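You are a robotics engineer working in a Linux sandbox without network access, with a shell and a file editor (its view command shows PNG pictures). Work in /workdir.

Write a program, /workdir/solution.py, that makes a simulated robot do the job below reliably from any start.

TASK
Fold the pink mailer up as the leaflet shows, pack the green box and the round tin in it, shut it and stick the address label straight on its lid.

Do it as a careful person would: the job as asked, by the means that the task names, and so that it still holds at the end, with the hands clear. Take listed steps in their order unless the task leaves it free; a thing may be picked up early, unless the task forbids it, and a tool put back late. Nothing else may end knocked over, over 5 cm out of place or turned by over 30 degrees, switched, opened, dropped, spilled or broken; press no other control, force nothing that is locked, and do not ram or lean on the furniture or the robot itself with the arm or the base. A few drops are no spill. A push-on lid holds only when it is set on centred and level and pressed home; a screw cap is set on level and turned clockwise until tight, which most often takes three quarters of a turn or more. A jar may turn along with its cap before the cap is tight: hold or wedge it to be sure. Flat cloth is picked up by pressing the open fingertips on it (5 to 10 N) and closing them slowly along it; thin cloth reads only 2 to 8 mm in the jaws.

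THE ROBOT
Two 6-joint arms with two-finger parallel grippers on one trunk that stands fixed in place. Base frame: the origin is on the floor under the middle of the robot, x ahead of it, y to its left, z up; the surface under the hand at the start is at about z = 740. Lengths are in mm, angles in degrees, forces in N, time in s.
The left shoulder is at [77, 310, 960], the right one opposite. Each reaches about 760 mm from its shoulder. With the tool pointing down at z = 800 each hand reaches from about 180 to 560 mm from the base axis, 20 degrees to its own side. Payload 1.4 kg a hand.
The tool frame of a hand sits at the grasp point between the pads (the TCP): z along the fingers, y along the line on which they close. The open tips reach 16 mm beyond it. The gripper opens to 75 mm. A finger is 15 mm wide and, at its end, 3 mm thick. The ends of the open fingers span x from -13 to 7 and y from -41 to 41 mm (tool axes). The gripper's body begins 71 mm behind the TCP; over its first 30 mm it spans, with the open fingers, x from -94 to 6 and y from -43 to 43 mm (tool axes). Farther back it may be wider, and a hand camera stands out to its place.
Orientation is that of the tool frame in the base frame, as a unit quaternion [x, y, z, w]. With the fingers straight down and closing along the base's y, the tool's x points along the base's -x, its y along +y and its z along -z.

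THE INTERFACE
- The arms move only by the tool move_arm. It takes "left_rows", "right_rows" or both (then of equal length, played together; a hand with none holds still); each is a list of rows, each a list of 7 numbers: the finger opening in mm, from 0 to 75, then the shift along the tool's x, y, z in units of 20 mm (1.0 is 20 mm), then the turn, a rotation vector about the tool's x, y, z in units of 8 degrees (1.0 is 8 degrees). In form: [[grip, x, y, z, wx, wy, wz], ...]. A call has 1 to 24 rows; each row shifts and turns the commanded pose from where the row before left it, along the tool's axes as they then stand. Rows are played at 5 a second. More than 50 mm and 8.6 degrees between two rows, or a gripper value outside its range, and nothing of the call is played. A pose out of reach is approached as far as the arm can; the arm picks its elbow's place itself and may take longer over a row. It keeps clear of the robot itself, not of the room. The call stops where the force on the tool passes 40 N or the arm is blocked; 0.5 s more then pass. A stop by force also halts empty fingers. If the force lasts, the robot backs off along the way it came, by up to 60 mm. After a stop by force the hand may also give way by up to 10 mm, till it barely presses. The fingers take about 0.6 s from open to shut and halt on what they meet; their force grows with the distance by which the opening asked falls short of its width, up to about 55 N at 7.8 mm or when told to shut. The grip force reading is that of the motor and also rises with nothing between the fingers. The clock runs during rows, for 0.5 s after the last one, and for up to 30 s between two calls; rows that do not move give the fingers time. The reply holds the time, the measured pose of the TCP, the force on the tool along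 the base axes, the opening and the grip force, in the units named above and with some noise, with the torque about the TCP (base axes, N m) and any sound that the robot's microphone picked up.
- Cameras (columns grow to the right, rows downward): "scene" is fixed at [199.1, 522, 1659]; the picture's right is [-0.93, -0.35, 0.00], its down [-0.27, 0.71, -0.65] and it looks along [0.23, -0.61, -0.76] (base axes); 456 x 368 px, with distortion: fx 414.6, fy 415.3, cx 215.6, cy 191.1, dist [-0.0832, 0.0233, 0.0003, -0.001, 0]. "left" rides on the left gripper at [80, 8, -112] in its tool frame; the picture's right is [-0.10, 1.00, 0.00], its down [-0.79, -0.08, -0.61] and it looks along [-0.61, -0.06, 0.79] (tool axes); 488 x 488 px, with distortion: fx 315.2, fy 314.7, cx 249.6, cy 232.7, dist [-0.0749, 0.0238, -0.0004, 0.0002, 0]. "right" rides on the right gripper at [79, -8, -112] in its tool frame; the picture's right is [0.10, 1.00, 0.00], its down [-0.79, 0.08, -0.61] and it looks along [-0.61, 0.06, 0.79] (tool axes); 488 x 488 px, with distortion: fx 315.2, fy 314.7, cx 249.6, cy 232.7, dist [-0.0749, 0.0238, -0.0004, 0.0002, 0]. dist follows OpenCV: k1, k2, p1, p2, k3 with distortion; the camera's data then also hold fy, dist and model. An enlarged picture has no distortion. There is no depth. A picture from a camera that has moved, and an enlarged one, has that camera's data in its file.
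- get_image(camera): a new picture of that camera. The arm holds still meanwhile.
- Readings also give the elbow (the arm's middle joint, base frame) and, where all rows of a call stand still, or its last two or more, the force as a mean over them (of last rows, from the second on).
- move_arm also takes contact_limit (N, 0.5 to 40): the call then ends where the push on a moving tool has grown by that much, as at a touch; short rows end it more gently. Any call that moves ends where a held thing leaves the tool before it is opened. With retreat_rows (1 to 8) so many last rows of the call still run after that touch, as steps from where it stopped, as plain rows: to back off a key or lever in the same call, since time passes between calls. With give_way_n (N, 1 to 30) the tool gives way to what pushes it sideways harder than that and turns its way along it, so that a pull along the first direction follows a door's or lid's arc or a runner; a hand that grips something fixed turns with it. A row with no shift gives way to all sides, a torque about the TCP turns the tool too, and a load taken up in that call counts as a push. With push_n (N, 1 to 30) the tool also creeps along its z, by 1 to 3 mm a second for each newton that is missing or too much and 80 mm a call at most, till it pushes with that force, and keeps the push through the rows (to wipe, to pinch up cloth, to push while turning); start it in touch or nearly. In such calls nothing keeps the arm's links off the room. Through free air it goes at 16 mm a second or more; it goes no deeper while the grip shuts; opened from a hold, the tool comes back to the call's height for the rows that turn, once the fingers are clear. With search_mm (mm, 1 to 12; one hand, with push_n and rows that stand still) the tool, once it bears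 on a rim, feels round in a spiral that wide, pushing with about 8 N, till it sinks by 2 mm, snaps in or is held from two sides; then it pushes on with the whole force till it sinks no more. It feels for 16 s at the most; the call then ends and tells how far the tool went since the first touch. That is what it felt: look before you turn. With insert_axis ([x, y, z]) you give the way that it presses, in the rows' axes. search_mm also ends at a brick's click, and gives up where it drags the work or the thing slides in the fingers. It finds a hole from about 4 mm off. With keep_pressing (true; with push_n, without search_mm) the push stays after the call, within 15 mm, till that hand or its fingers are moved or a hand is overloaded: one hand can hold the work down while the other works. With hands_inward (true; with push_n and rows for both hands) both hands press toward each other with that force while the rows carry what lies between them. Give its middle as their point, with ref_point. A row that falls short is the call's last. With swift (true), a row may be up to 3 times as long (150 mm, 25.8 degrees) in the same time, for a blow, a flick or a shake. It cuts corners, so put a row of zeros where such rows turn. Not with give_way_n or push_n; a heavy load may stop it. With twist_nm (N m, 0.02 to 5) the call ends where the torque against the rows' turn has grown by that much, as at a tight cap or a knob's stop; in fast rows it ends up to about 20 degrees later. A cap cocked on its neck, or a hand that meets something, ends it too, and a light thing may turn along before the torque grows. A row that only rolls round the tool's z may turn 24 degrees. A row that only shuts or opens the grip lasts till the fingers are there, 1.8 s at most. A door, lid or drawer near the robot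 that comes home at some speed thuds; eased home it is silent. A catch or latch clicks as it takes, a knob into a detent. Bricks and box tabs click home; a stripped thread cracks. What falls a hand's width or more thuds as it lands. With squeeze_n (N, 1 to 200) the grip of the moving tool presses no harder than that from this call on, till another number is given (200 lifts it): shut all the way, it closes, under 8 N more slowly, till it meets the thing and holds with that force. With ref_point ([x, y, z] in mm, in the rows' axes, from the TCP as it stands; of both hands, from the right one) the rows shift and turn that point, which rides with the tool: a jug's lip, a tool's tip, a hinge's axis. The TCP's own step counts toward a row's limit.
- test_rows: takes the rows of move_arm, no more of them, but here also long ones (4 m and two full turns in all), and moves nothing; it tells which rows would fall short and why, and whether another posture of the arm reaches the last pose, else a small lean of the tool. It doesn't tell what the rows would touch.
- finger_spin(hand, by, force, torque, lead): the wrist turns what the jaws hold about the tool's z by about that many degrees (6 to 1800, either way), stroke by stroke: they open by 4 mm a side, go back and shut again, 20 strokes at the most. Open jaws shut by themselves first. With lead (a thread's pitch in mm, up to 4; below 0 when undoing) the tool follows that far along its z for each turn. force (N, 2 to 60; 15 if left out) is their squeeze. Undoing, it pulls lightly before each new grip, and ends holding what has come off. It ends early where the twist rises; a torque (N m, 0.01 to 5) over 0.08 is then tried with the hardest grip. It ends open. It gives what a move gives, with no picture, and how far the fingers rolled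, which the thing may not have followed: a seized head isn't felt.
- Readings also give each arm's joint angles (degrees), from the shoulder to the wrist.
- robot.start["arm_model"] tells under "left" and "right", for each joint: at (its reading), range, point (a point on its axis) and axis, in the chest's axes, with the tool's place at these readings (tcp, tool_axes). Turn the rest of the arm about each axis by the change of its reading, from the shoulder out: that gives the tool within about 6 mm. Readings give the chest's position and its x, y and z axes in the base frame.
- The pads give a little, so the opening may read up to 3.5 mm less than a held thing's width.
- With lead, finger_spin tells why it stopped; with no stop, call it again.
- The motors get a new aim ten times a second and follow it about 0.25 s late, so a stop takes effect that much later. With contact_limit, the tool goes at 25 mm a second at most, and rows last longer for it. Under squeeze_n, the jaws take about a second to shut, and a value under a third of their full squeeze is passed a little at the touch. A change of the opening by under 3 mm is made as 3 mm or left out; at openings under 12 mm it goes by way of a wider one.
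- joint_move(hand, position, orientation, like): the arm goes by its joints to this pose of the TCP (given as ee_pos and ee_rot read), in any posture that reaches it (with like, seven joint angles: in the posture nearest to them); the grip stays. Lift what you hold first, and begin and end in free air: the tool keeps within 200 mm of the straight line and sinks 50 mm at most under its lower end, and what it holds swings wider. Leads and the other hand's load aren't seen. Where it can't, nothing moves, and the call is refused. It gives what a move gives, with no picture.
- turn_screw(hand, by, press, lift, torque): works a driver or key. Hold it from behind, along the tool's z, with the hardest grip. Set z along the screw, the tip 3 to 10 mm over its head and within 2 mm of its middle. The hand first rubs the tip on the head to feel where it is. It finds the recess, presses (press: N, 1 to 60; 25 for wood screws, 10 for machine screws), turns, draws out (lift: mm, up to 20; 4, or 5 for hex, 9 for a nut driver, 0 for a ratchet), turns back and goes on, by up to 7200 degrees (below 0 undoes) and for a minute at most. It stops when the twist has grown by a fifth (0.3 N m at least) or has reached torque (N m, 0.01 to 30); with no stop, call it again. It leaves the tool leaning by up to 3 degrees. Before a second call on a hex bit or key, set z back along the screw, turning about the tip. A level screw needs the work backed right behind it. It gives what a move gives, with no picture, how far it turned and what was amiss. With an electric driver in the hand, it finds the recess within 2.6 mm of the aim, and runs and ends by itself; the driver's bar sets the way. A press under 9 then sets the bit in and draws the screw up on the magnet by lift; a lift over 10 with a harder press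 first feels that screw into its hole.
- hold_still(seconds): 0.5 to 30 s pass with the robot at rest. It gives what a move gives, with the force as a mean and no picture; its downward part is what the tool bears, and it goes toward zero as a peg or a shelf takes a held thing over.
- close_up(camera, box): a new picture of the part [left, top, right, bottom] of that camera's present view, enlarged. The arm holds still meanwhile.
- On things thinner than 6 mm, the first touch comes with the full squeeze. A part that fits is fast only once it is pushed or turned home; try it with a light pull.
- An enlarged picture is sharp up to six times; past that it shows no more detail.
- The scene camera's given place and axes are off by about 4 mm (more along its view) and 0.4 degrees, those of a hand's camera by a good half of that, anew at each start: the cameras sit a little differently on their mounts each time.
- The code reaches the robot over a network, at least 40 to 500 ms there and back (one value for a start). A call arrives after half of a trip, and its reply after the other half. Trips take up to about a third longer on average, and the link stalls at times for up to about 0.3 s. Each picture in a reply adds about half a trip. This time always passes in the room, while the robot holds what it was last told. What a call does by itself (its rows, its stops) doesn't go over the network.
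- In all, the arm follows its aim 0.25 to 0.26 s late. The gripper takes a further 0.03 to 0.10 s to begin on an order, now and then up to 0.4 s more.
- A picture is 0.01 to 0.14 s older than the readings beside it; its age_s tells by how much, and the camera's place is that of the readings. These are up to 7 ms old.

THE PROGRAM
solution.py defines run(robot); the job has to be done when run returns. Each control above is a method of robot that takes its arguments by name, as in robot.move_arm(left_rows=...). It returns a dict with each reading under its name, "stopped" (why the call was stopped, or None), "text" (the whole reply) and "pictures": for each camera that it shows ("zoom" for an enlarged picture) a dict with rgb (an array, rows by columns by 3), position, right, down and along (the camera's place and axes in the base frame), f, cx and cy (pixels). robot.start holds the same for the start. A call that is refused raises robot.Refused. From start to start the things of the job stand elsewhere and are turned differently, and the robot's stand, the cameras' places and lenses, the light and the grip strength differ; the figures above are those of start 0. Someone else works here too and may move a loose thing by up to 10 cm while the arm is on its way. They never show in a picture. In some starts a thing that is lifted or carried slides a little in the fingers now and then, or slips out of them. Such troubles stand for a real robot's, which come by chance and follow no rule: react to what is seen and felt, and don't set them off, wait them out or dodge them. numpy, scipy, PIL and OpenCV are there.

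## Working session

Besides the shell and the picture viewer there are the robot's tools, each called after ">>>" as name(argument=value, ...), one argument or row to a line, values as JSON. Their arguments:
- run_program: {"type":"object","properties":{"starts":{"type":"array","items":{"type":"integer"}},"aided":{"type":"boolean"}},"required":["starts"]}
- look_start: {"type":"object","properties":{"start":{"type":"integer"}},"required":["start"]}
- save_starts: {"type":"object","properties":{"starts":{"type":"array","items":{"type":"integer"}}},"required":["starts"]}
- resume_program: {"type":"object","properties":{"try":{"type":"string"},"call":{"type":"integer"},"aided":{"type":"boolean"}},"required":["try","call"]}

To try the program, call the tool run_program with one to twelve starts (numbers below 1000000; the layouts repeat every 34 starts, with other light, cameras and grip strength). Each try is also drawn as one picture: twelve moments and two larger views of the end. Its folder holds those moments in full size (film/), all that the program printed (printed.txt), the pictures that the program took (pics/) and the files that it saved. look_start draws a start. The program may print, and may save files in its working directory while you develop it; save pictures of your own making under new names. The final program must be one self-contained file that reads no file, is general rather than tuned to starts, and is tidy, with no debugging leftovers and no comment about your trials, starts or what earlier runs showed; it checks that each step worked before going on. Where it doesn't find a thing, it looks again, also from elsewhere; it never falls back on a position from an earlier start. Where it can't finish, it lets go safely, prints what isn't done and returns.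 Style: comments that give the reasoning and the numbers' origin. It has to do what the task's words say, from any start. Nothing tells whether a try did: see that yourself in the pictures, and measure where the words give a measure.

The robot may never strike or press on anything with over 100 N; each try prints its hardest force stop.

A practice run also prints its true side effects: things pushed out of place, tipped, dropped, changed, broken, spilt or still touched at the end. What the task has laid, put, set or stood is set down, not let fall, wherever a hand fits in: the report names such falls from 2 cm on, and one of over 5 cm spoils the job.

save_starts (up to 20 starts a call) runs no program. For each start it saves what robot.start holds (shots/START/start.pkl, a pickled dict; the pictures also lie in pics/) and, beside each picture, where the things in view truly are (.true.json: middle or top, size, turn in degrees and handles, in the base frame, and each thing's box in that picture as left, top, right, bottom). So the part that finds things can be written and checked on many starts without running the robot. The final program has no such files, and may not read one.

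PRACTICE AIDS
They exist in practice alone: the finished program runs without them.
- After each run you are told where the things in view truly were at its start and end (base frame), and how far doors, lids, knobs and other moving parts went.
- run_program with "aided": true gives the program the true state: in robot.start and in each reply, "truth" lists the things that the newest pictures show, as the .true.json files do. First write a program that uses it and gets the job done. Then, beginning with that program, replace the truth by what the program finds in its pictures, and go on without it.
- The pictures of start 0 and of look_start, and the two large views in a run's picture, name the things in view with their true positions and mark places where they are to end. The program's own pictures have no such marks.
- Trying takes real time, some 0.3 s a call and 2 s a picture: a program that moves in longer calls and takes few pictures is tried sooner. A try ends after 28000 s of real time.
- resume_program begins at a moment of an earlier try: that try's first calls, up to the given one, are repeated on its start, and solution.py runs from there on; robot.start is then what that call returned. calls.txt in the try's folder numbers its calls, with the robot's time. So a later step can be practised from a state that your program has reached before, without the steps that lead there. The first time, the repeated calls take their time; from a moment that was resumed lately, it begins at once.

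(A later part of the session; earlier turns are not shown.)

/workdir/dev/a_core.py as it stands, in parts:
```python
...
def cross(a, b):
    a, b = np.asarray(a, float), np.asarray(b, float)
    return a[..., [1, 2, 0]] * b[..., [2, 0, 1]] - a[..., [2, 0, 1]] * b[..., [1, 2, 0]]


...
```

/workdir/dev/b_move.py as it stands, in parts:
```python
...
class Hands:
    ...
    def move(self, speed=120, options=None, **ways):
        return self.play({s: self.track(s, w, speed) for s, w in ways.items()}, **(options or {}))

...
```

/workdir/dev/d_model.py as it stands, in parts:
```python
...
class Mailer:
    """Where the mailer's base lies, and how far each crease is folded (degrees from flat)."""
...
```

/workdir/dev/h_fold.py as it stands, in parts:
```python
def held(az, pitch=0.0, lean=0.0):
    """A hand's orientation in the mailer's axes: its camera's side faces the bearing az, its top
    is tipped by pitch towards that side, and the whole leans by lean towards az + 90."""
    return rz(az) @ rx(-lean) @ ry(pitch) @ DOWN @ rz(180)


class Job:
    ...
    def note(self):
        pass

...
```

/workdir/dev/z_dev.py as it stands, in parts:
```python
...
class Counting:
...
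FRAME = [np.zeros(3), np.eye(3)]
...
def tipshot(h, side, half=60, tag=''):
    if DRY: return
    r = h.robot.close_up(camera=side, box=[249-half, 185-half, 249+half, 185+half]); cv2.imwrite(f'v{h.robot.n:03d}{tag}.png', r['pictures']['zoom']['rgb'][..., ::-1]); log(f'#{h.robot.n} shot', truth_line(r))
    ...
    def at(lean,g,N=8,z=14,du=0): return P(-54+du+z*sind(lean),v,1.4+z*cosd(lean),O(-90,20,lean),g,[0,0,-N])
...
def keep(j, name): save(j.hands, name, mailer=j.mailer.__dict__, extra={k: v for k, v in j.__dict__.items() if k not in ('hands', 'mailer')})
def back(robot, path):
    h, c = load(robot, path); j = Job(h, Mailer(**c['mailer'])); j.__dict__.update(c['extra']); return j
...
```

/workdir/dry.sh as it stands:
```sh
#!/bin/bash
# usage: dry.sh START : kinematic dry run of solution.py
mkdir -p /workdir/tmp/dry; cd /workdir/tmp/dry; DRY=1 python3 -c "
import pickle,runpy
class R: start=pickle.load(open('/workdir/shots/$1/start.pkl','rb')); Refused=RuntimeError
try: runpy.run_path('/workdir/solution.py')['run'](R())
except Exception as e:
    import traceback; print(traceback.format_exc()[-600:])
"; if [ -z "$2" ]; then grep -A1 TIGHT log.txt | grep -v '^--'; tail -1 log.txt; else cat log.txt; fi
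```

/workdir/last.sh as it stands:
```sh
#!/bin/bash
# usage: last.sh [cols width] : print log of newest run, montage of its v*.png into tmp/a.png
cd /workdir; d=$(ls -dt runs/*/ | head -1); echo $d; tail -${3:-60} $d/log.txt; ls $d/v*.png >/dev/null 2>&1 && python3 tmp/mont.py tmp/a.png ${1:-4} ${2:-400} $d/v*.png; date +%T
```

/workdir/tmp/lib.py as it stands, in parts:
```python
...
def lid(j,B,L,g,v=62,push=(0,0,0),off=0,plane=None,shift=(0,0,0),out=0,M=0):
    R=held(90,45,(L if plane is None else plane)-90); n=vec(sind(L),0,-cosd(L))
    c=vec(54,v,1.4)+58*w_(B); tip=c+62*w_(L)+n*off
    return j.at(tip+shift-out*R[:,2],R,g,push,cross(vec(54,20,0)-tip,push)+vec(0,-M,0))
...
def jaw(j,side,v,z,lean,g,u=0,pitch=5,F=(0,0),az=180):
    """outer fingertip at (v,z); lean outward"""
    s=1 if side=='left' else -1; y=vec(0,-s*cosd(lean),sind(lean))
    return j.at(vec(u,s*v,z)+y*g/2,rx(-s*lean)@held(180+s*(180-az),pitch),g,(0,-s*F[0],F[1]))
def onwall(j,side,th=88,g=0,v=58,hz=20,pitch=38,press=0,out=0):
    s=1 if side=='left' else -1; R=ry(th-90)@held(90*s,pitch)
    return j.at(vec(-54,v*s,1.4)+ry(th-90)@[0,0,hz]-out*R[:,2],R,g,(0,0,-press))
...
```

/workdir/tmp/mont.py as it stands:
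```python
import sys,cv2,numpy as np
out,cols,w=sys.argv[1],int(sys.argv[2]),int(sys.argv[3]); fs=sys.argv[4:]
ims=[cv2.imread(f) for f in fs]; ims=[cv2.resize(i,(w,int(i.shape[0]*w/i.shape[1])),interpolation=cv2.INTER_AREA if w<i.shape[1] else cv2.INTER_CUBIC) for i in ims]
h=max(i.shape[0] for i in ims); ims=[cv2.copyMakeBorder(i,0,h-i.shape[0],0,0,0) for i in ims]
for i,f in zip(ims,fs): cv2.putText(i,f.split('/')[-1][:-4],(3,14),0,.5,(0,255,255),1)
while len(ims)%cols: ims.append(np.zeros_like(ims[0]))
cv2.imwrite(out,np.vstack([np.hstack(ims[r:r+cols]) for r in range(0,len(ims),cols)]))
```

```bash
cd /workdir && cat tmp/lib.py - <<'E' | ./mk.sh
def run(robot):
    j=back(robot,'044_start5/s2'); h=j.hands
    S=lambda v,z,lean,g,f=(0,0),p=24: jaw(j,'right',v,z,lean,g,F=f,u=-8,pitch=p)
    j.mailer=Mailer(j.mailer.origin+[30,0,0],j.mailer.R,j.mailer.folds); FRAME[0]=j.mailer.origin
    h.move(left=[onwall(j,'left',88,0)]*2,right=[S(91,34,0,38,(0,-2),p=5)]*2,speed=50)
    h.move(right=[S(91,34,0,38,(0,-3))],speed=50); j.note()
    h.move(left=[onwall(j,'left',84,30)]*3+[onwall(j,'left',84,30,out=90)]); j.look(); keep(j,'s0')
    B=63; L=lambda *a,**k: lid(j,*a,plane=88,**k)
    h.move(left=[j.at((40,170,190),held(90,45),60),L(B,B,60,out=80,shift=(8,0,0)),L(B,B,60,shift=(8,0,0))]); j.note()
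    h.move(left=[L(75,72,30),L(88,84,10),L(91,84,0),L(91,84,0)],speed=60); j.note(back=90,lid=-6); keep(j,'s1')
    h.move(right=[S(91,24,0,26,(0,-3)),S(90,20,0,18,(0,-2))],speed=40); j.note(right_top=85,right_inner=85); keep(j,'s3')
    h.move(right=[S(90,18,0,10,(0,-2))]+[j.at((-8,-85,18),grip=0,push=(0,0,-3))]*2,speed=40); j.note(); keep(j,'s4')
    h.move(right=[j.at((-8,-85,18),grip=40)]*2+[j.at((-8,-85,90))]); j.look(); keep(j,'s5')
E
./dry.sh 5 all
```

```text
#173 l [-54.7  58.   21.4] q [ 44.  18. 143. -17.  66. -34.] r [ -8. -72.  34.] q [ 37.  33. 108.  34.  97.  31.]
#174 r [ -8. -72.  34.] q [ 43.  22. 127.  12. 109.  34.]
    NEAR L front:-3 left front ear:-3 
#175 l [-63.5 113.4  91.8] q [ 38.  -8. 148.   4.  65. -41.]
SAVED s0 call 175
#176 l [116.5  62.  108.3] q [ 23.  31.  97.  25.  49. -53.]
    NEAR L tuck:-8 
#177 l [ 59.5  62.  121.1] q [ 26.  19. 112.  19.  51. -48.]
    NEAR L lid:-1 tuck:-8 left wing:-2 
SAVED s1 call 177
#178 r [ -8. -81.  20.] q [ 41.  23. 129.   7. 108.  33.]
    NEAR L lid:-1 tuck:-8 left wing:-2 
SAVED s3 call 178
#179 r [ -8. -85.  18.] q [ 41.  23. 130.   7. 108.  32.]
    NEAR L lid:-1 tuck:-8 left wing:-2 
    NEAR R right front ear:0 
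SAVED s4 call 179
#180 r [ -8. -85.  90.] q [ 41.  11. 124.  23. 108.  32.]
SAVED s5 call 180
```

>>> resume_program(
  try="runs/044_start5",
  call=172,
  aided=true,
)

```text
start 5: the program ran to its end; ended at 334 s after 15 calls; force stops 0; side effects: mo mailer lid is still touched; mo mailer left dust is still touched; picture: runs/045_start5/film.png
truly, at the start (base frame, mm): pink mailer middle [338.0, -79.0, 741.0], turned -88.0 degrees; green box middle [502.0, 187.0, 749.0], turned -137.0 degrees; pink mailer inside top [342.0, -79.0, 743.0], turned -88.0 degrees; round tin middle [325.0, 218.0, 748.0], turned -100.0 degrees; address label middle [443.0, -295.0, 815.0], turned -103.0 degrees; pink mailer left front ear middle [252.0, 26.0, 741.0], turned to -0.0 degrees (shut 90.0, open 0.0); pink mailer left wall top middle [332.0, 70.0, 741.0], turned to 0.0 degrees (shut 90.0, open 0.0); pink mailer left inner wall middle [331.0, 102.0, 741.0], turned to 0.0 degrees (shut 90.0, open 0.0); pink mailer left outer wall middle [333.0, 38.0, 741.0], turned to -0.0 degrees (shut 90.0, open 0.0); pink mailer right front ear middle [260.0, -191.0, 741.0], turned to -0.0 degrees (shut 90.0, open 0.0); pink mailer right outer wall middle [342.0, -197.0, 741.0], turned to -0.0 degrees (shut 90.0, open 0.0); pink mailer front wall middle [255.0, -82.0, 741.0], turned to 0.0 degrees (shut 90.0, open 0.0); pink mailer right wall top middle [343.0, -229.0, 741.0], turned to 0.0 degrees (shut 90.0, open 0.0); pink mailer left back ear middle [415.0, 32.0, 741.0], turned to 0.0 degrees (shut 90.0, open 0.0); pink mailer right inner wall middle [344.0, -261.0, 741.0], turned to 0.0 degrees (shut 90.0, open 0.0); pink mailer right back ear middle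 [423.0, -185.0, 741.0], turned to 0.0 degrees (shut 90.0, open 0.0)
truly, at the end (base frame, mm): pink mailer middle [338.0, -26.0, 743.0], turned -86.0 degrees; green box middle [502.0, 187.0, 749.0], turned -137.0 degrees; pink mailer inside top [342.0, -25.0, 744.0], turned -86.0 degrees; round tin middle [324.0, 224.0, 749.0], turned -104.0 degrees; address label middle [443.0, -295.0, 815.0], turned -103.0 degrees; pink mailer left lid wing middle [400.0, 79.0, 851.0], turned to 2.5 degrees (shut 90.0, open 0.0); pink mailer right inner wall middle [345.0, -131.0, 816.0], turned to 72.3 degrees (shut 90.0, open 0.0); pink mailer right wall top middle [347.0, -150.0, 793.0], turned to 11.8 degrees (shut 90.0, open 0.0); pink mailer right front ear middle [309.0, -112.0, 775.0], turned to 92.0 degrees (shut 90.0, open 0.0); pink mailer lid middle [408.0, -19.0, 852.0], turned to 10.6 degrees (shut 90.0, open 0.0); pink mailer right outer wall middle [345.0, -131.0, 767.0], turned to 51.8 degrees (shut 90.0, open 0.0); pink mailer right back ear middle [381.0, -109.0, 776.0], turned to 86.6 degrees (shut 90.0, open 0.0); pink mailer right lid wing middle [415.0, -117.0, 853.0], turned to 0.0 degrees (shut 90.0, open 0.0); pink mailer tuck flap middle [411.0, -18.0, 929.0], turned to 1.5 degrees (shut 90.0, open 0.0); pink mailer left back ear middle [388.0, 87.0, 769.0], turned to 4.5 degrees (shut 90.0, open 0.0); pink mailer front wall middle [279.0, -30.0, 771.0], turned to 81.0 degrees (shut 90.0, open 0.0)
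truly, parts that move: pink mailer left front ear turns from 90 (shut) to 0 (open) degrees: -0 at the start, -1.2 to -0 on the way, -0.9 at the end; pink mailer left wall top turns from 90 (shut) to 0 (open) degrees: 0 at the start, 0 to 0.8 on the way, 0.8 at the end; pink mailer left inner wall turns from 90 (shut) to 0 (open) degrees: 0 at the start, 0 to 0.4 on the way, 0.4 at the end; pink mailer left outer wall turns from 90 (shut) to 0 (open) degrees: -0 at the start, -0 to 0.9 on the way, 0.7 at the end; pink mailer right front ear turns from 90 (shut) to 0 (open) degrees: -0 at the start, -0 to 94.1 on the way, 92 at the end; pink mailer right outer wall turns from 90 (shut) to 0 (open) degrees: -0 at the start, -0 to 90.6 on the way, 51.8 at the end; pink mailer front wall turns from 90 (shut) to 0 (open) degrees: 0 at the start, 0 to 91.3 on the way, 81 at the end; pink mailer right wall top turns from 90 (shut) to 0 (open) degrees: 0 at the start, 0 to 29.4 on the way, 11.8 at the end
```

```bash
cd /workdir && ./last.sh 4 400 200
```

```text
runs/045_start5/
#173 318.0 L at [-61.3  60.6  24.5] d [-6.6  2.6  3.2] r [0.4 3.3 0.8] F [-2.1  0.6  4.6] w 2.2 g 51.3 
#173 318.0 R at [-13.4 -69.8  35.1] d [-5.4  2.2  1.1] r [-0.1  0.6  0.6] F [-2.3  0.3  2.7] w 36.7 g 0.6 
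#174 319.2 R at [-12.7 -67.8  34.3] d [-4.7  4.2  0.3] r [0.2 1.1 0.8] F [1.3 1.4 4.1] w 36.7 g 0.9 
#175   >> M[339.0, -20.0, 742.0] 4.0 tilt 0 Ri=122 Rt=14 Ro=90 Rfe=94 Lfe=-1 Rbe=91 F=91 Lo=1 Lt=1 B=63 Lbe=4
    NEAR L front:-3 left front ear:-3 
#176 321.5 L at [-61.7 112.1  91.8] d [ 1.8 -1.3 -0.1] r [0.1 1.7 0.4] F [ 5.4 -2.7 -1. ] w 30.2 g 0.1 
#177   >> M[340.0, -20.0, 742.0] 4.0 tilt 0 Ri=121 Rt=14 Ro=90 Rfe=94 Rbe=90 Lfe=-1 F=81 B=63 Lo=1 Lt=1
SAVED s0 call 177
#178 325.6 L at [120.9  62.6 111.3] d [4.4 0.6 2.9] r [-0.4  1.1  0.1] F [-1.2  1.1  0.5] w 60.2 g 0.0 
#179   >> M[340.0, -20.0, 741.0] 4.0 tilt 0 Ri=121 Rt=14 Ro=90 Rfe=94 Lw=4 Rbe=90 F=81 tuck=-1 B=63 Lbe=4
#180 328.0 L at [ 75.7  66.3 121.7] d [16.2  4.3  0.7] r [ 0.5 -0.5  1.7] F [3.2 0.2 0.1] w 2.3 g 51.1 
#181   >> M[337.0, -19.0, 743.0] 6.0 tilt 1 Ri=121 Rt=15 Ro=91 Lw=3 Rfe=94 Rbe=91 lid=24 F=81 tuck=2 Lbe=4 B=63
    NEAR L lid:1 tuck:-5 
SAVED s1 call 181
#182 329.4 R at [ -6.3 -75.   33.6] d [ 1.7  6.  13.6] r [0.8 0.1 0.3] F [-3.8 -0.7 14.3] w 28.9 g 43.3 
#183   >> M[337.0, -19.0, 743.0] 6.0 tilt 1 Ri=120 Rt=24 Ro=90 Rfe=93 Lw=3 Rbe=90 lid=24 F=81 tuck=2 Lbe=4 B=63
    NEAR L lid:-0 tuck:-5 left wing:2 
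SAVED s3 call 183
#184 330.8 R at [ -7.2 -75.6  32.6] d [ 0.8  9.4 14.6] r [ 1.3 -0.2  0.9] F [-5.2 -5.9 14.6] w 26.4 g 41.4 
#185   >> M[337.0, -19.0, 743.0] 6.0 tilt 1 Ri=117 Rt=29 Ro=90 Rfe=92 Lw=2 Rbe=90 lid=24 F=81 tuck=2 Lbe=4 B=64
    NEAR L lid:0 tuck:-4 left wing:1 
    NEAR R right top:2 right inner:2 
SAVED s4 call 185
#186 333.3 R at [ -9.7 -84.   88.4] d [-1.7  1.  -1.6] r [0.1 0.1 0.3] F [ 0.6 -0.2 -1.7] w 40.7 g 0.0 
#187   >> M[338.0, -26.0, 743.0] 4.0 tilt 1 Lw=2 Ri=72 Rt=12 Rfe=92 lid=11 Ro=52 Rbe=87 tuck=2 Lbe=4 F=81
SAVED s5 call 187
15:17:45
```

View /workdir/tmp/a.png

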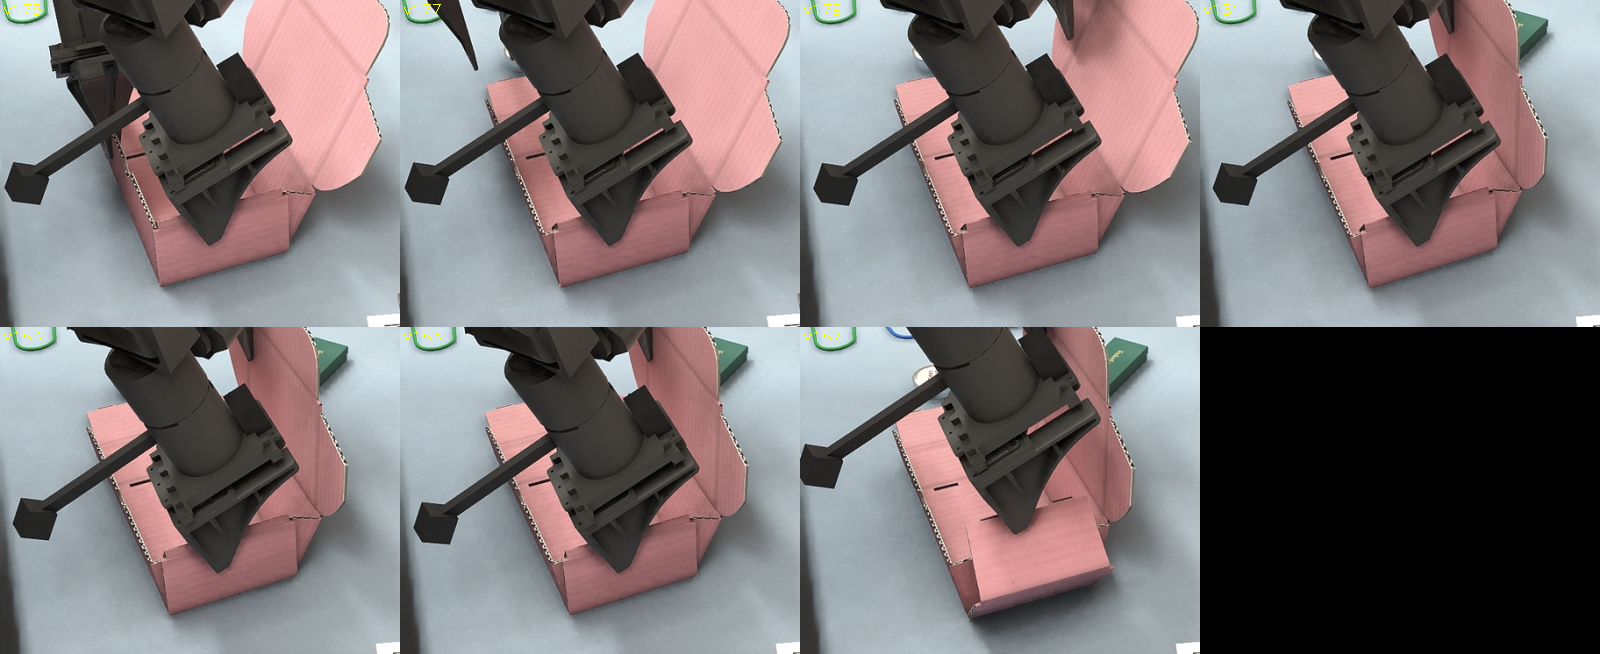

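```bash
cd /workdir && cat tmp/lib.py - <<'E' | ./mk.sh
def run(robot):
    j=back(robot,'045_start5/s5'); h=j.hands
    S=lambda v,z,lean,g,f=(0,0),p=22: jaw(j,'right',v,z,lean,g,F=f,u=-4,pitch=p)
    L=lambda *a,**k: lid(j,*a,plane=88,**k)
    h.move(right=[j.at((-10,-100,125),grip=50)])
    h.move(left=[L(91,84,0,shift=(-3,0,-2),push=(-1,0,-4))]*2,speed=60); j.look(); 
    h.move(right=[S(150,120,25,50),S(175,60,38,50),S(170,48,38,50),S(135,42,38,50,(1,0))]); j.note()
    h.move(right=[S(112,42,38,50,(2,0)),S(91,46,36,50,(3,0))],speed=60); j.note(right_outer=88,right_inner=68); keep(j,'s1')
    h.move(right=[S(91,42,15,46,(2,-2))],speed=40); j.note(right_top=50,right_inner=50)
    h.move(right=[S(91,32,0,38,(0,-3))],speed=40); j.note(right_top=68,right_inner=68); keep(j,'s2')
    h.move(right=[S(91,24,0,26,(0,-3)),S(90,20,0,18,(0,-2))],speed=40); j.note(right_top=85,right_inner=85); keep(j,'s3')
    h.move(right=[S(90,18,0,10,(0,-2))]+[j.at((-4,-85,18),grip=0,push=(0,0,-3))]*2,speed=40); j.note(); keep(j,'s4')
    h.move(right=[j.at((-4,-85,18),grip=40)]*2+[j.at((-4,-85,90))]); j.look(); keep(j,'s5')
E
./dry.sh 5 all
```

```text
#188 r [ -10. -100.  125.] q [ 39.   4. 124.  30. 107.  30.]
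#189 l [ 56.5  62.  119.1] q [ 28.  18. 117.  20.  53. -45.]
#190 r [  -4.  -115.3   57.4] q [ 13.  13. 147. -14.  62.  23.]
    NEAR L tuck:-6 left wing:1 
#191 r [ -4.  -70.8  60.7] q [ 24.  13. 144. -16.  68.  32.]
    NEAR L tuck:-6 left wing:1 
SAVED s1 call 191
#192 r [ -4.  -68.8  48. ] q [ 35.  15. 135.   2.  92.  32.]
    NEAR L tuck:-6 left wing:1 
#193 r [ -4. -72.  32.] q [ 42.  22. 127.  13. 107.  33.]
    NEAR L tuck:-6 left wing:1 
SAVED s2 call 193
#194 r [ -4. -81.  20.] q [ 41.  23. 129.   9. 107.  32.]
    NEAR L tuck:-6 left wing:1 
    NEAR R right outer:-1 right top:-1 
SAVED s3 call 194
#195 r [ -4. -85.  18.] q [ 40.  23. 130.   8. 107.  31.]
    NEAR L tuck:-6 left wing:1 
    NEAR R right front ear:1 right outer:-6 right top:-6 right inner:-3 
SAVED s4 call 195
#196 r [ -4. -85.  90.] q [ 40.  12. 123.  25. 107.  31.]
SAVED s5 call 196
```

>>> resume_program(
  try="runs/045_start5",
  call=187,
  aided=true,
)

```text
start 5: the program ran to its end; ended at 348 s after 17 calls; force stops 0; side effects: mo mailer lid is still touched; mo mailer left dust is still touched; picture: runs/046_start5/film.png
truly, at the start (base frame, mm): pink mailer middle [338.0, -79.0, 741.0], turned -88.0 degrees; green box middle [502.0, 187.0, 749.0], turned -137.0 degrees; pink mailer inside top [342.0, -79.0, 743.0], turned -88.0 degrees; round tin middle [325.0, 218.0, 748.0], turned -100.0 degrees; address label middle [443.0, -295.0, 815.0], turned -103.0 degrees; pink mailer left front ear middle [252.0, 26.0, 741.0], turned to -0.0 degrees (shut 90.0, open 0.0); pink mailer left wall top middle [332.0, 70.0, 741.0], turned to 0.0 degrees (shut 90.0, open 0.0); pink mailer left inner wall middle [331.0, 102.0, 741.0], turned to 0.0 degrees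 (shut 90.0, open 0.0); pink mailer left outer wall middle [333.0, 38.0, 741.0], turned to -0.0 degrees (shut 90.0, open 0.0); pink mailer right front ear middle [260.0, -191.0, 741.0], turned to -0.0 degrees (shut 90.0, open 0.0); pink mailer right outer wall middle [342.0, -197.0, 741.0], turned to -0.0 degrees (shut 90.0, open 0.0); pink mailer front wall middle [255.0, -82.0, 741.0], turned to 0.0 degrees (shut 90.0, open 0.0); pink mailer right wall top middle [343.0, -229.0, 741.0], turned to 0.0 degrees (shut 90.0, open 0.0); pink mailer left back ear middle [415.0, 32.0, 741.0], turned to 0.0 degrees (shut 90.0, open 0.0); pink mailer right inner wall middle [344.0, -261.0, 741.0], turned to 0.0 degrees (shut 90.0, open 0.0); pink mailer right back ear middle [423.0, -185.0, 741.0], turned to 0.0 degrees (shut 90.0, open 0.0)
truly, at the end (base frame, mm): pink mailer middle [338.0, -26.0, 742.0], turned -85.0 degrees; green box middle [502.0, 187.0, 749.0], turned -137.0 degrees; pink mailer inside top [342.0, -26.0, 743.0], turned -85.0 degrees; round tin middle [324.0, 224.0, 749.0], turned -104.0 degrees; address label middle [443.0, -295.0, 815.0], turned -103.0 degrees; pink mailer left lid wing middle [395.0, 77.0, 852.0], turned to 2.4 degrees (shut 90.0, open 0.0); pink mailer right inner wall middle [346.0, -126.0, 808.0], turned to 73.7 degrees (shut 90.0, open 0.0); pink mailer right wall top middle [347.0, -150.0, 791.0], turned to 25.5 degrees (shut 90.0, open 0.0); pink mailer right front ear middle [310.0, -114.0, 773.0], turned to 88.6 degrees (shut 90.0, open 0.0); pink mailer lid middle [404.0, -21.0, 851.0], turned to 8.1 degrees (shut 90.0, open 0.0); pink mailer right lid wing middle [411.0, -119.0, 852.0], turned to 0.0 degrees (shut 90.0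, open 0.0); pink mailer right outer wall middle [346.0, -132.0, 765.0], turned to 52.4 degrees (shut 90.0, open 0.0); pink mailer right back ear middle [380.0, -109.0, 773.0], turned to 86.5 degrees (shut 90.0, open 0.0); pink mailer tuck flap middle [406.0, -21.0, 929.0], turned to 1.4 degrees (shut 90.0, open 0.0); pink mailer left back ear middle [386.0, 87.0, 769.0], turned to 4.5 degrees (shut 90.0, open 0.0); pink mailer front wall middle [279.0, -31.0, 770.0], turned to 80.9 degrees (shut 90.0, open 0.0)
truly, parts that move: pink mailer left front ear turns from 90 (shut) to 0 (open) degrees: -0 at the start, -1.2 to -0 on the way, -0.9 at the end; pink mailer left wall top turns from 90 (shut) to 0 (open) degrees: 0 at the start, 0 to 0.8 on the way, 0.8 at the end; pink mailer left inner wall turns from 90 (shut) to 0 (open) degrees: 0 at the start, 0 to 0.4 on the way, 0.4 at the end; pink mailer left outer wall turns from 90 (shut) to 0 (open) degrees: -0 at the start, -0 to 0.9 on the way, 0.7 at the end; pink mailer right front ear turns from 90 (shut) to 0 (open) degrees: -0 at the start, -0 to 100.7 on the way, 88.6 at the end; pink mailer right outer wall turns from 90 (shut) to 0 (open) degrees: -0 at the start, -0 to 91.8 on the way, 52.4 at the end; pink mailer front wall turns from 90 (shut) to 0 (open) degrees: 0 at the start, 0 to 91.3 on the way, 80.9 at the end; pink mailer right wall top turns from 90 (shut) to 0 (open) degrees: 0 at the start, 0 to 55.7 on the way, 25.5 at the end
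```

```bash
cd /workdir && ./last.sh 4 400 200
```

```text
runs/046_start5/
#188 334.5 R at [-12.1 -98.4 122.8] d [-2.1  1.6 -2.2] r [-0.3 -0.4  0.3] F [ 0.3  1.7 -1.1] w 49.7 g 0.1 
#189 335.8 L at [ 64.5  65.3 121. ] d [8.  3.3 1.9] r [0.4 0.7 0.7] F [4.3 0.6 6.7] w 2.3 g 51.1 
#190   >> M[338.0, -26.0, 742.0] 4.0 tilt 0 Lw=2 Ri=72 lid=8 Rt=12 tuck=2 Rfe=92 Lbe=4 Ro=52 Rbe=86 B=80
#191 338.8 R at [  -0.7 -110.6   60.8] d [3.3 4.7 3.4] r [ 0.6 -0.8  1. ] F [3.3 0.1 0.3] w 49.7 g 0.1 
#192   >> M[338.0, -26.0, 742.0] 4.0 tilt 0 Rt=12 Ri=78 Lw=2 Ro=61 Rfe=92 Rbe=86 lid=8 tuck=1 Lbe=4 B=80
    NEAR L lid:1 tuck:-3 left wing:-1 
#193 340.4 R at [ -2.9 -68.2  61.4] d [1.1 2.6 0.7] r [ 0.5 -0.2  0.8] F [-1.1 -4.5 -0.4] w 49.7 g 0.6 
#194   >> M[338.0, -26.0, 741.0] 4.0 tilt 0 Rt=12 Ri=72 Lw=2 Ro=92 Rfe=101 Rbe=99 lid=8 tuck=1 F=81 Lbe=4
    NEAR L lid:1 tuck:-2 left wing:-1 
SAVED s1 call 194
#195 341.9 R at [ -2.3 -64.7  49.1] d [1.7 4.1 1.1] r [ 0.3 -0.7  0.9] F [-1.1 -2.7  0.9] w 46.8 g 0.1 
#196   >> M[338.0, -26.0, 741.0] 4.0 tilt 0 Ri=90 Rt=16 Lw=2 Ro=92 Rfe=100 Rbe=99 lid=8 F=81 tuck=1 B=80
    NEAR L lid:1 tuck:-3 left wing:-1 
#197 343.3 R at [ -4.2 -71.7  29.7] d [-0.2  0.3 -2.3] r [-0.3  0.   0.6] F [-2.7 -2.8  2. ] w 36.8 g 0.5 
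#198   >> M[338.0, -26.0, 741.0] 4.0 tilt 0 Ri=120 Ro=89 Rt=21 Lw=2 Rfe=90 Rbe=89 lid=8 F=81 tuck=1 B=80
    NEAR L lid:1 tuck:-3 left wing:-1 
SAVED s2 call 198
#199 344.6 R at [ -3.  -80.5  26.1] d [1.  0.5 6.1] r [-1.  -0.4  0.3] F [-1.7  1.5  9.7] w 18.9 g 8.9 
#200   >> M[338.0, -26.0, 741.0] 4.0 tilt 0 Ri=126 Ro=90 Rt=38 Rfe=90 Lw=2 Rbe=90 lid=8 F=81 tuck=1 B=80
    NEAR L lid:1 tuck:-3 left wing:-1 
SAVED s3 call 200
#201 346.0 R at [ -3.6 -85.5  23.5] d [ 0.4 -0.5  5.5] r [-0.7 -0.2  0.1] F [-1.2 -0.7  7.7] w 8.1 g 49.8 
#202   >> M[338.0, -26.0, 741.0] 5.0 tilt 0 Ri=124 Ro=90 Rt=56 Rfe=90 Lw=2 Rbe=90 lid=8 tuck=1 F=81 Lbe=4
    NEAR L lid:1 tuck:-2 left wing:-1 
    NEAR R right outer:-0 right top:-3 right inner:-3 
SAVED s4 call 202
#203 348.1 R at [ -5.  -83.   88.6] d [-1.   2.  -1.4] r [0.4 0.3 0.5] F [-0.8  0.2 -2.5] w 39.9 g 0.1 
#204   >> M[338.0, -26.0, 742.0] 5.0 tilt 0 Lw=2 Ri=74 Rt=26 Rfe=89 lid=8 Ro=52 Rbe=86 tuck=1 Lbe=4 F=81
SAVED s5 call 204
15:20:44
```

```bash
cd /workdir && cat tmp/lib.py - <<'E' | ./mk.sh
def run(robot):
    j=back(robot,'046_start5/s4'); h=j.hands
    S=lambda u,z,p,g,f=0: j.at((u,-85,z),held(180,p),g,(0,0,-f))
    h.move(right=[S(-4,23,22,14)]*2+[S(20,26,35,14),S(36,24,46,14)],speed=50); j.note(); keep(j,'s0')
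    h.move(right=[S(36,24,46,10.5)]*3+[S(36,12,46,10.5)],speed=30); j.note(); tipshot(h,'right',200)
    h.move(right=[S(36,5,46,10.5)],speed=30); j.note()
    h.move(right=[S(36,5,46,10.5,10)],speed=30); j.note()
    h.move(right=[S(36,5,46,10.5,20)],speed=30); j.note(); keep(j,'s1')
    h.move(right=[S(36,5,46,10.5,30)],speed=30); j.note()
    h.move(right=[S(36,10,46,10.5),S(36,20,46,40),S(20,100,40,40)]); j.look(); keep(j,'s5')
E
./dry.sh 5 all
```

```text
#203 r [ 36. -85.  24.] q [ 44.  22. 143. -27. 121.  28.]
    NEAR L lid:0 tuck:-4 left wing:-2 
    NEAR R right inner:-11 
SAVED s0 call 203
#204 r [ 36. -85.  12.] q [ 44.  25. 143. -30. 121.  28.]
    NEAR L lid:0 tuck:-4 left wing:-2 
    NEAR R right back ear:2 right inner:-13 
#205 r [ 36. -85.   5.] q [ 44.  27. 143. -32. 121.  28.]
    NEAR L lid:0 tuck:-4 left wing:-2 
    NEAR R right back ear:1 right inner:-11 
#206 r [ 36. -85.   5.] q [ 44.  30. 145. -24. 118.  28.]
    NEAR L lid:0 tuck:-4 left wing:-2 
    NEAR R right back ear:1 right inner:-11 
    TIGHT body -19 arms 90 real 94
#207 r [ 36. -85.   5.] q [ 44.  32. 146. -17. 116.  28.]
    NEAR L lid:0 tuck:-4 left wing:-2 
    NEAR R right back ear:1 right inner:-11 
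SAVED s1 call 207
    TIGHT body -51 arms 99 real 94
#208 r [ 36. -85.   5.] q [ 44.  35. 148. -10. 113.  28.]
    NEAR L lid:0 tuck:-4 left wing:-2 
    NEAR R right back ear:1 right inner:-11 
    TIGHT body -43 arms 68 real 90
#209 r [ 20. -85. 100.] q [ 43.   5. 135.   4. 118.  30.]
SAVED s5 call 209
```

```bash
cd /workdir && cat tmp/lib.py - <<'E' | ./mk.sh
def run(robot):
    j=back(robot,'046_start5/s4'); h=j.hands
    S=lambda u,z,p,g,f=0: j.at((u,-85,z),held(180,p),g,(0,0,-f),cross((-67,0,56),(0,0,-f)))
    h.move(right=[S(-4,23,22,14)]*2+[S(20,26,35,14),S(38,24,46,14)],speed=50); j.note(); keep(j,'s0')
    h.move(right=[S(38,24,46,10.5)]*3+[S(38,12,46,10.5)],speed=30); j.note(); tipshot(h,'right',180)
    h.move(right=[S(38,5,46,10.5)],speed=30); j.note()
    h.move(right=[S(38,5,46,10.5,10)],speed=30); j.note()
    h.move(right=[S(38,5,46,10.5,20)],speed=30); j.note(); keep(j,'s1')
    h.move(right=[S(38,5,46,10.5,30)],speed=30); j.note()
    h.move(right=[S(38,10,46,10.5),S(38,20,46,40),S(20,100,40,40)]); j.look(); keep(j,'s5')
E
./dry.sh 5
```

```text
    TIGHT body 5 arms 81 real 93
#207 r [ 38. -85.   5.] q [ 44.  32. 145. -23. 119.  27.]
    TIGHT body -17 arms 98 real 93
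#208 r [ 38. -85.   5.] q [ 44.  34. 146. -19. 118.  27.]
    TIGHT body -11 arms 67 real 90
#209 r [ 20. -85. 100.] q [ 43.   5. 135.   4. 118.  30.]
SAVED s5 call 209
```

```bash
cd /workdir && cat tmp/lib.py - <<'E' | ./mk.sh
def run(robot):
    j=back(robot,'046_start5/s4'); h=j.hands
    S=lambda u,z,p,g,f=0: j.at((u,-85,z),held(180,p),g,(0,0,-f),cross((-67,0,56),(0,0,-f)))
    j.mailer=Mailer(j.mailer.origin+[30,0,0],j.mailer.R,j.mailer.folds); FRAME[0]=j.mailer.origin
    h.move(right=[S(-4,24,22,0)]*2,left=[lid(j,91,84,0,plane=88,shift=(-3,0,0),push=(-1,0,0))]*2,speed=50); j.look()
    h.move(right=[S(-4,23,22,14)]*2+[S(20,26,35,14),S(38,24,46,14)],speed=50); j.note(); keep(j,'s0')
    h.move(right=[S(38,24,46,10.5)]*3+[S(38,12,46,10.5)],speed=30); j.note(); tipshot(h,'right',180)
    h.move(right=[S(38,5,46,10.5)],speed=30); j.note()
    h.move(right=[S(38,5,46,10.5,10)],speed=30); j.note()
    h.move(right=[S(38,5,46,10.5,20)],speed=30); j.note(); keep(j,'s1')
    h.move(right=[S(38,5,46,10.5,28)],speed=30); j.note()
    h.move(right=[S(38,10,46,10.5),S(38,20,46,40),S(20,100,40,40)]); j.look(); keep(j,'s5')
E
./dry.sh 5
```

```text
    TIGHT body 11 arms 99 real 89
#209 r [ 38. -85.   5.] q [ 40.  36. 141. -18. 116.  24.]
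SAVED s5 call 210
```

>>> resume_program(
  try="runs/046_start5",
  call=202,
  aided=true,
)

```text
start 5: the program ran to its end; ended at 366 s after 19 calls; force stops 0; side effects: mo mailer lid is still touched; mo mailer left dust is still touched; picture: runs/047_start5/film.png
truly, at the start (base frame, mm): pink mailer middle [338.0, -79.0, 741.0], turned -88.0 degrees; green box middle [502.0, 187.0, 749.0], turned -137.0 degrees; pink mailer inside top [342.0, -79.0, 743.0], turned -88.0 degrees; round tin middle [325.0, 218.0, 748.0], turned -100.0 degrees; address label middle [443.0, -295.0, 815.0], turned -103.0 degrees; pink mailer left front ear middle [252.0, 26.0, 741.0], turned to -0.0 degrees (shut 90.0, open 0.0); pink mailer left wall top middle [332.0, 70.0, 741.0], turned to 0.0 degrees (shut 90.0, open 0.0); pink mailer left inner wall middle [331.0, 102.0, 741.0], turned to 0.0 degrees (shut 90.0, open 0.0); pink mailer left outer wall middle [333.0, 38.0, 741.0], turned to -0.0 degrees (shut 90.0, open 0.0); pink mailer right front ear middle [260.0, -191.0, 741.0], turned to -0.0 degrees (shut 90.0, open 0.0); pink mailer right outer wall middle [342.0, -197.0, 741.0], turned to -0.0 degrees (shut 90.0, open 0.0); pink mailer front wall middle [255.0, -82.0, 741.0], turned to 0.0 degrees (shut 90.0, open 0.0); pink mailer right wall top middle [343.0, -229.0, 741.0], turned to 0.0 degrees (shut 90.0, open 0.0); pink mailer left back ear middle [415.0, 32.0, 741.0], turned to 0.0 degrees (shut 90.0, open 0.0); pink mailer right inner wall middle [344.0, -261.0, 741.0], turned to 0.0 degrees (shut 90.0, open 0.0); pink mailer right back ear middle [423.0, -185.0, 741.0], turned to 0.0 degrees (shut 90.0, open 0.0)
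truly, at the end (base frame, mm): pink mailer middle [385.0, -26.0, 743.0], turned -84.0 degrees; green box middle [502.0, 187.0, 749.0], turned -137.0 degrees; pink mailer inside top [389.0, -25.0, 744.0], turned -84.0 degrees; round tin middle [324.0, 224.0, 749.0], turned -104.0 degrees; address label middle [443.0, -295.0, 815.0], turned -103.0 degrees; pink mailer left lid wing middle [436.0, 79.0, 854.0], turned to 1.2 degrees (shut 90.0, open 0.0); pink mailer right inner wall middle [395.0, -122.0, 805.0], turned to 73.8 degrees (shut 90.0, open 0.0); pink mailer right wall top middle [398.0, -149.0, 792.0], turned to 34.0 degrees (shut 90.0, open 0.0); pink mailer lid middle [447.0, -19.0, 854.0], turned to 7.9 degrees (shut 90.0, open 0.0); pink mailer right front ear middle [360.0, -115.0, 773.0], turned to 87.4 degrees (shut 90.0, open 0.0); pink mailer right lid wing middle [458.0, -116.0, 855.0], turned to 0.0 degrees (shut 90.0, open 0.0); pink mailer right outer wall middle [397.0, -131.0, 766.0], turned to 52.5 degrees (shut 90.0, open 0.0); pink mailer tuck flap middle [446.0, -19.0, 932.0], turned to 1.4 degrees (shut 90.0, open 0.0); pink mailer right back ear middle [429.0, -108.0, 775.0], turned to 86.5 degrees (shut 90.0, open 0.0); pink mailer left back ear middle [429.0, 88.0, 772.0], turned to 4.6 degrees (shut 90.0, open 0.0); pink mailer front wall middle [327.0, -32.0, 770.0], turned to 81.1 degrees (shut 90.0, open 0.0)
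truly, parts that move: pink mailer left front ear turns from 90 (shut) to 0 (open) degrees: -0 at the start, -0 to -0 on the way, -0 at the end; pink mailer left wall top turns from 90 (shut) to 0 (open) degrees: 0 at the start, 0 to 0 on the way, 0 at the end; pink mailer left inner wall turns from 90 (shut) to 0 (open) degrees: 0 at the start, 0 to 0 on the way, 0 at the end; pink mailer left outer wall turns from 90 (shut) to 0 (open) degrees: -0 at the start, -0 to -0 on the way, -0 at the end; pink mailer right front ear turns from 90 (shut) to 0 (open) degrees: -0 at the start, -0 to 100.7 on the way, 87.4 at the end; pink mailer right outer wall turns from 90 (shut) to 0 (open) degrees: -0 at the start, -0 to 91.8 on the way, 52.5 at the end; pink mailer front wall turns from 90 (shut) to 0 (open) degrees: 0 at the start, 0 to 81.2 on the way, 81.1 at the end; pink mailer right wall top turns from 90 (shut) to 0 (open) degrees: 0 at the start, 0 to 60.2 on the way, 34 at the end
```

```bash
cd /workdir && ./last.sh 4 400 200
```

```text
runs/047_start5/
#203 347.8 R at [ -9.6 -86.7  25.8] d [-5.6 -1.7  1.8] r [-0.9  0.8  0.7] F [-3.4 -0.7  2.2] w 8.2 g 49.7 
#203 347.8 L at [ 57.1  65.6 121.7] d [0.6 3.6 0.6] r [0.2 2.  1. ] F [-1.3  1.5  1.7] w 2.3 g 51.3 
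#204   >> M[359.0, -27.0, 743.0] 5.0 tilt 1 Ri=122 Ro=90 Rt=57 Rfe=90 Lw=2 Rbe=90 lid=8 tuck=1 F=81 Lbe=4
#205 350.1 R at [ 29.7 -85.3  20.9] d [-8.3 -0.3 -3.1] r [-0.5  1.9  1. ] F [-2.4 -0.3  4.4] w 12.3 g 2.8 
#206   >> M[378.0, -25.0, 742.0] 7.0 tilt 0 Ri=121 Ro=90 Rt=54 Rfe=90 Rbe=90 lid=9 tuck=1 F=81 B=80
    NEAR L lid:1 tuck:-2 left wing:1 
SAVED s0 call 206
    ! stopped in row 1 (right hand): the held thing left the tool; the commanded pose is now the measured one
#207 351.5 R at [ 28.5 -84.6  20.7] d [-9.5  0.4  8.7] r [-0.4  2.1  1.2] F [-0.4 -1.5 -0.3] w 11.2 g 5.3 stopped in row 1 (right hand): the held thing left the tool; the commanded pose is now the measured one
#209   >> M[381.0, -25.0, 742.0] 6.0 tilt 1 Ri=121 Ro=90 Rfe=90 Rt=56 Lw=1 Rbe=90 lid=9 tuck=1 F=81 B=80
    NEAR L lid:2 tuck:-4 left wing:1 
    NEAR R right outer:0 right top:0 right inner:1 
#210 shot M[381.0, -25.0, 742.0] 6.0 tilt 1 Ri=121 Ro=90 Rfe=90 Rt=56 Lw=1 Rbe=90 lid=9 tuck=1 F=81 B=80
#211 354.1 R at [ 39.3 -84.4  12. ] d [1.3 0.6 7. ] r [-0.2 -0.7  0.1] F [-2.9 -2.3  4.1] w 10.7 g 3.4 
#212   >> M[385.0, -23.0, 742.0] 7.0 tilt 1 Ro=90 Ri=120 Lw=1 Rfe=90 Rt=57 Rbe=90 lid=10 tuck=1 F=81 B=81 Lbe=5
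    NEAR L lid:1 tuck:-2 left wing:1 
    NEAR R right outer:1 right top:1 right inner:0 
    ! stopped in row 4 (right hand): the held thing left the tool; the commanded pose is now the measured one
#213 356.4 R at [ 41.  -83.9  10.7] d [3.  1.1 5.7] r [-0.3 -0.9  0.2] F [ 0.4 -0.   0.4] w 10.7 g 2.6 stopped in row 4 (right hand): the held thing left the tool; the commanded pose is now the measured one
#215   >> M[387.0, -23.0, 743.0] 7.0 tilt 0 Ro=90 Ri=120 Lw=1 Rfe=90 Rbe=90 Rt=59 lid=9 tuck=1 F=81 B=81 Lbe=5
    NEAR L lid:2 tuck:-2 left wing:2 
    NEAR R right outer:0 right top:1 right inner:1 
#216 359.7 R at [ 32.8 -83.1   1.4] d [-5.2  1.9 -3.6] r [0.1 0.8 0.7] F [-1.1  0.3 17.6] w 10.3 g 1.4 
#217   >> M[386.0, -23.0, 742.0] 7.0 tilt 1 Ro=90 Ri=119 Lw=1 Rfe=90 Rt=60 Rbe=90 lid=9 tuck=1 F=81 B=81 Lbe=5
    NEAR L tuck:-3 left wing:1 
    NEAR R front:-1 right outer:-0 right top:-1 right inner:1 
SAVED s1 call 217
    TIGHT body 5 arms 99 real 108
#218 361.3 R at [ 29.4 -83.   -1.3] d [-8.6  2.  -6.3] r [-0.1  1.4  1. ] F [-2.6 -0.2 24.2] w 10.3 g 0.7 
#219   >> M[386.0, -23.0, 742.0] 7.0 tilt 1 Ro=90 Ri=119 Lw=1 Rfe=90 Rbe=90 Rt=60 lid=9 tuck=1 F=81 B=81 Lbe=5
    NEAR L tuck:-3 left wing:1 
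    NEAR R front:-3 right front ear:2 right outer:-2 right top:-0 right inner:1 
    TIGHT body 11 arms 71 real 101
#220 365.5 R at [ 19.3 -86.7  98.6] d [-0.7 -1.7 -1.4] r [-0.4 -0.   0.1] F [-1.  -1.  -2.9] w 40.3 g 0.1 
#221   >> M[385.0, -26.0, 743.0] 6.0 tilt 1 Lw=1 Ri=74 Rt=34 lid=8 Rfe=87 Ro=52 tuck=1 Rbe=86 Lbe=5 F=81
SAVED s5 call 221
15:27:40
```

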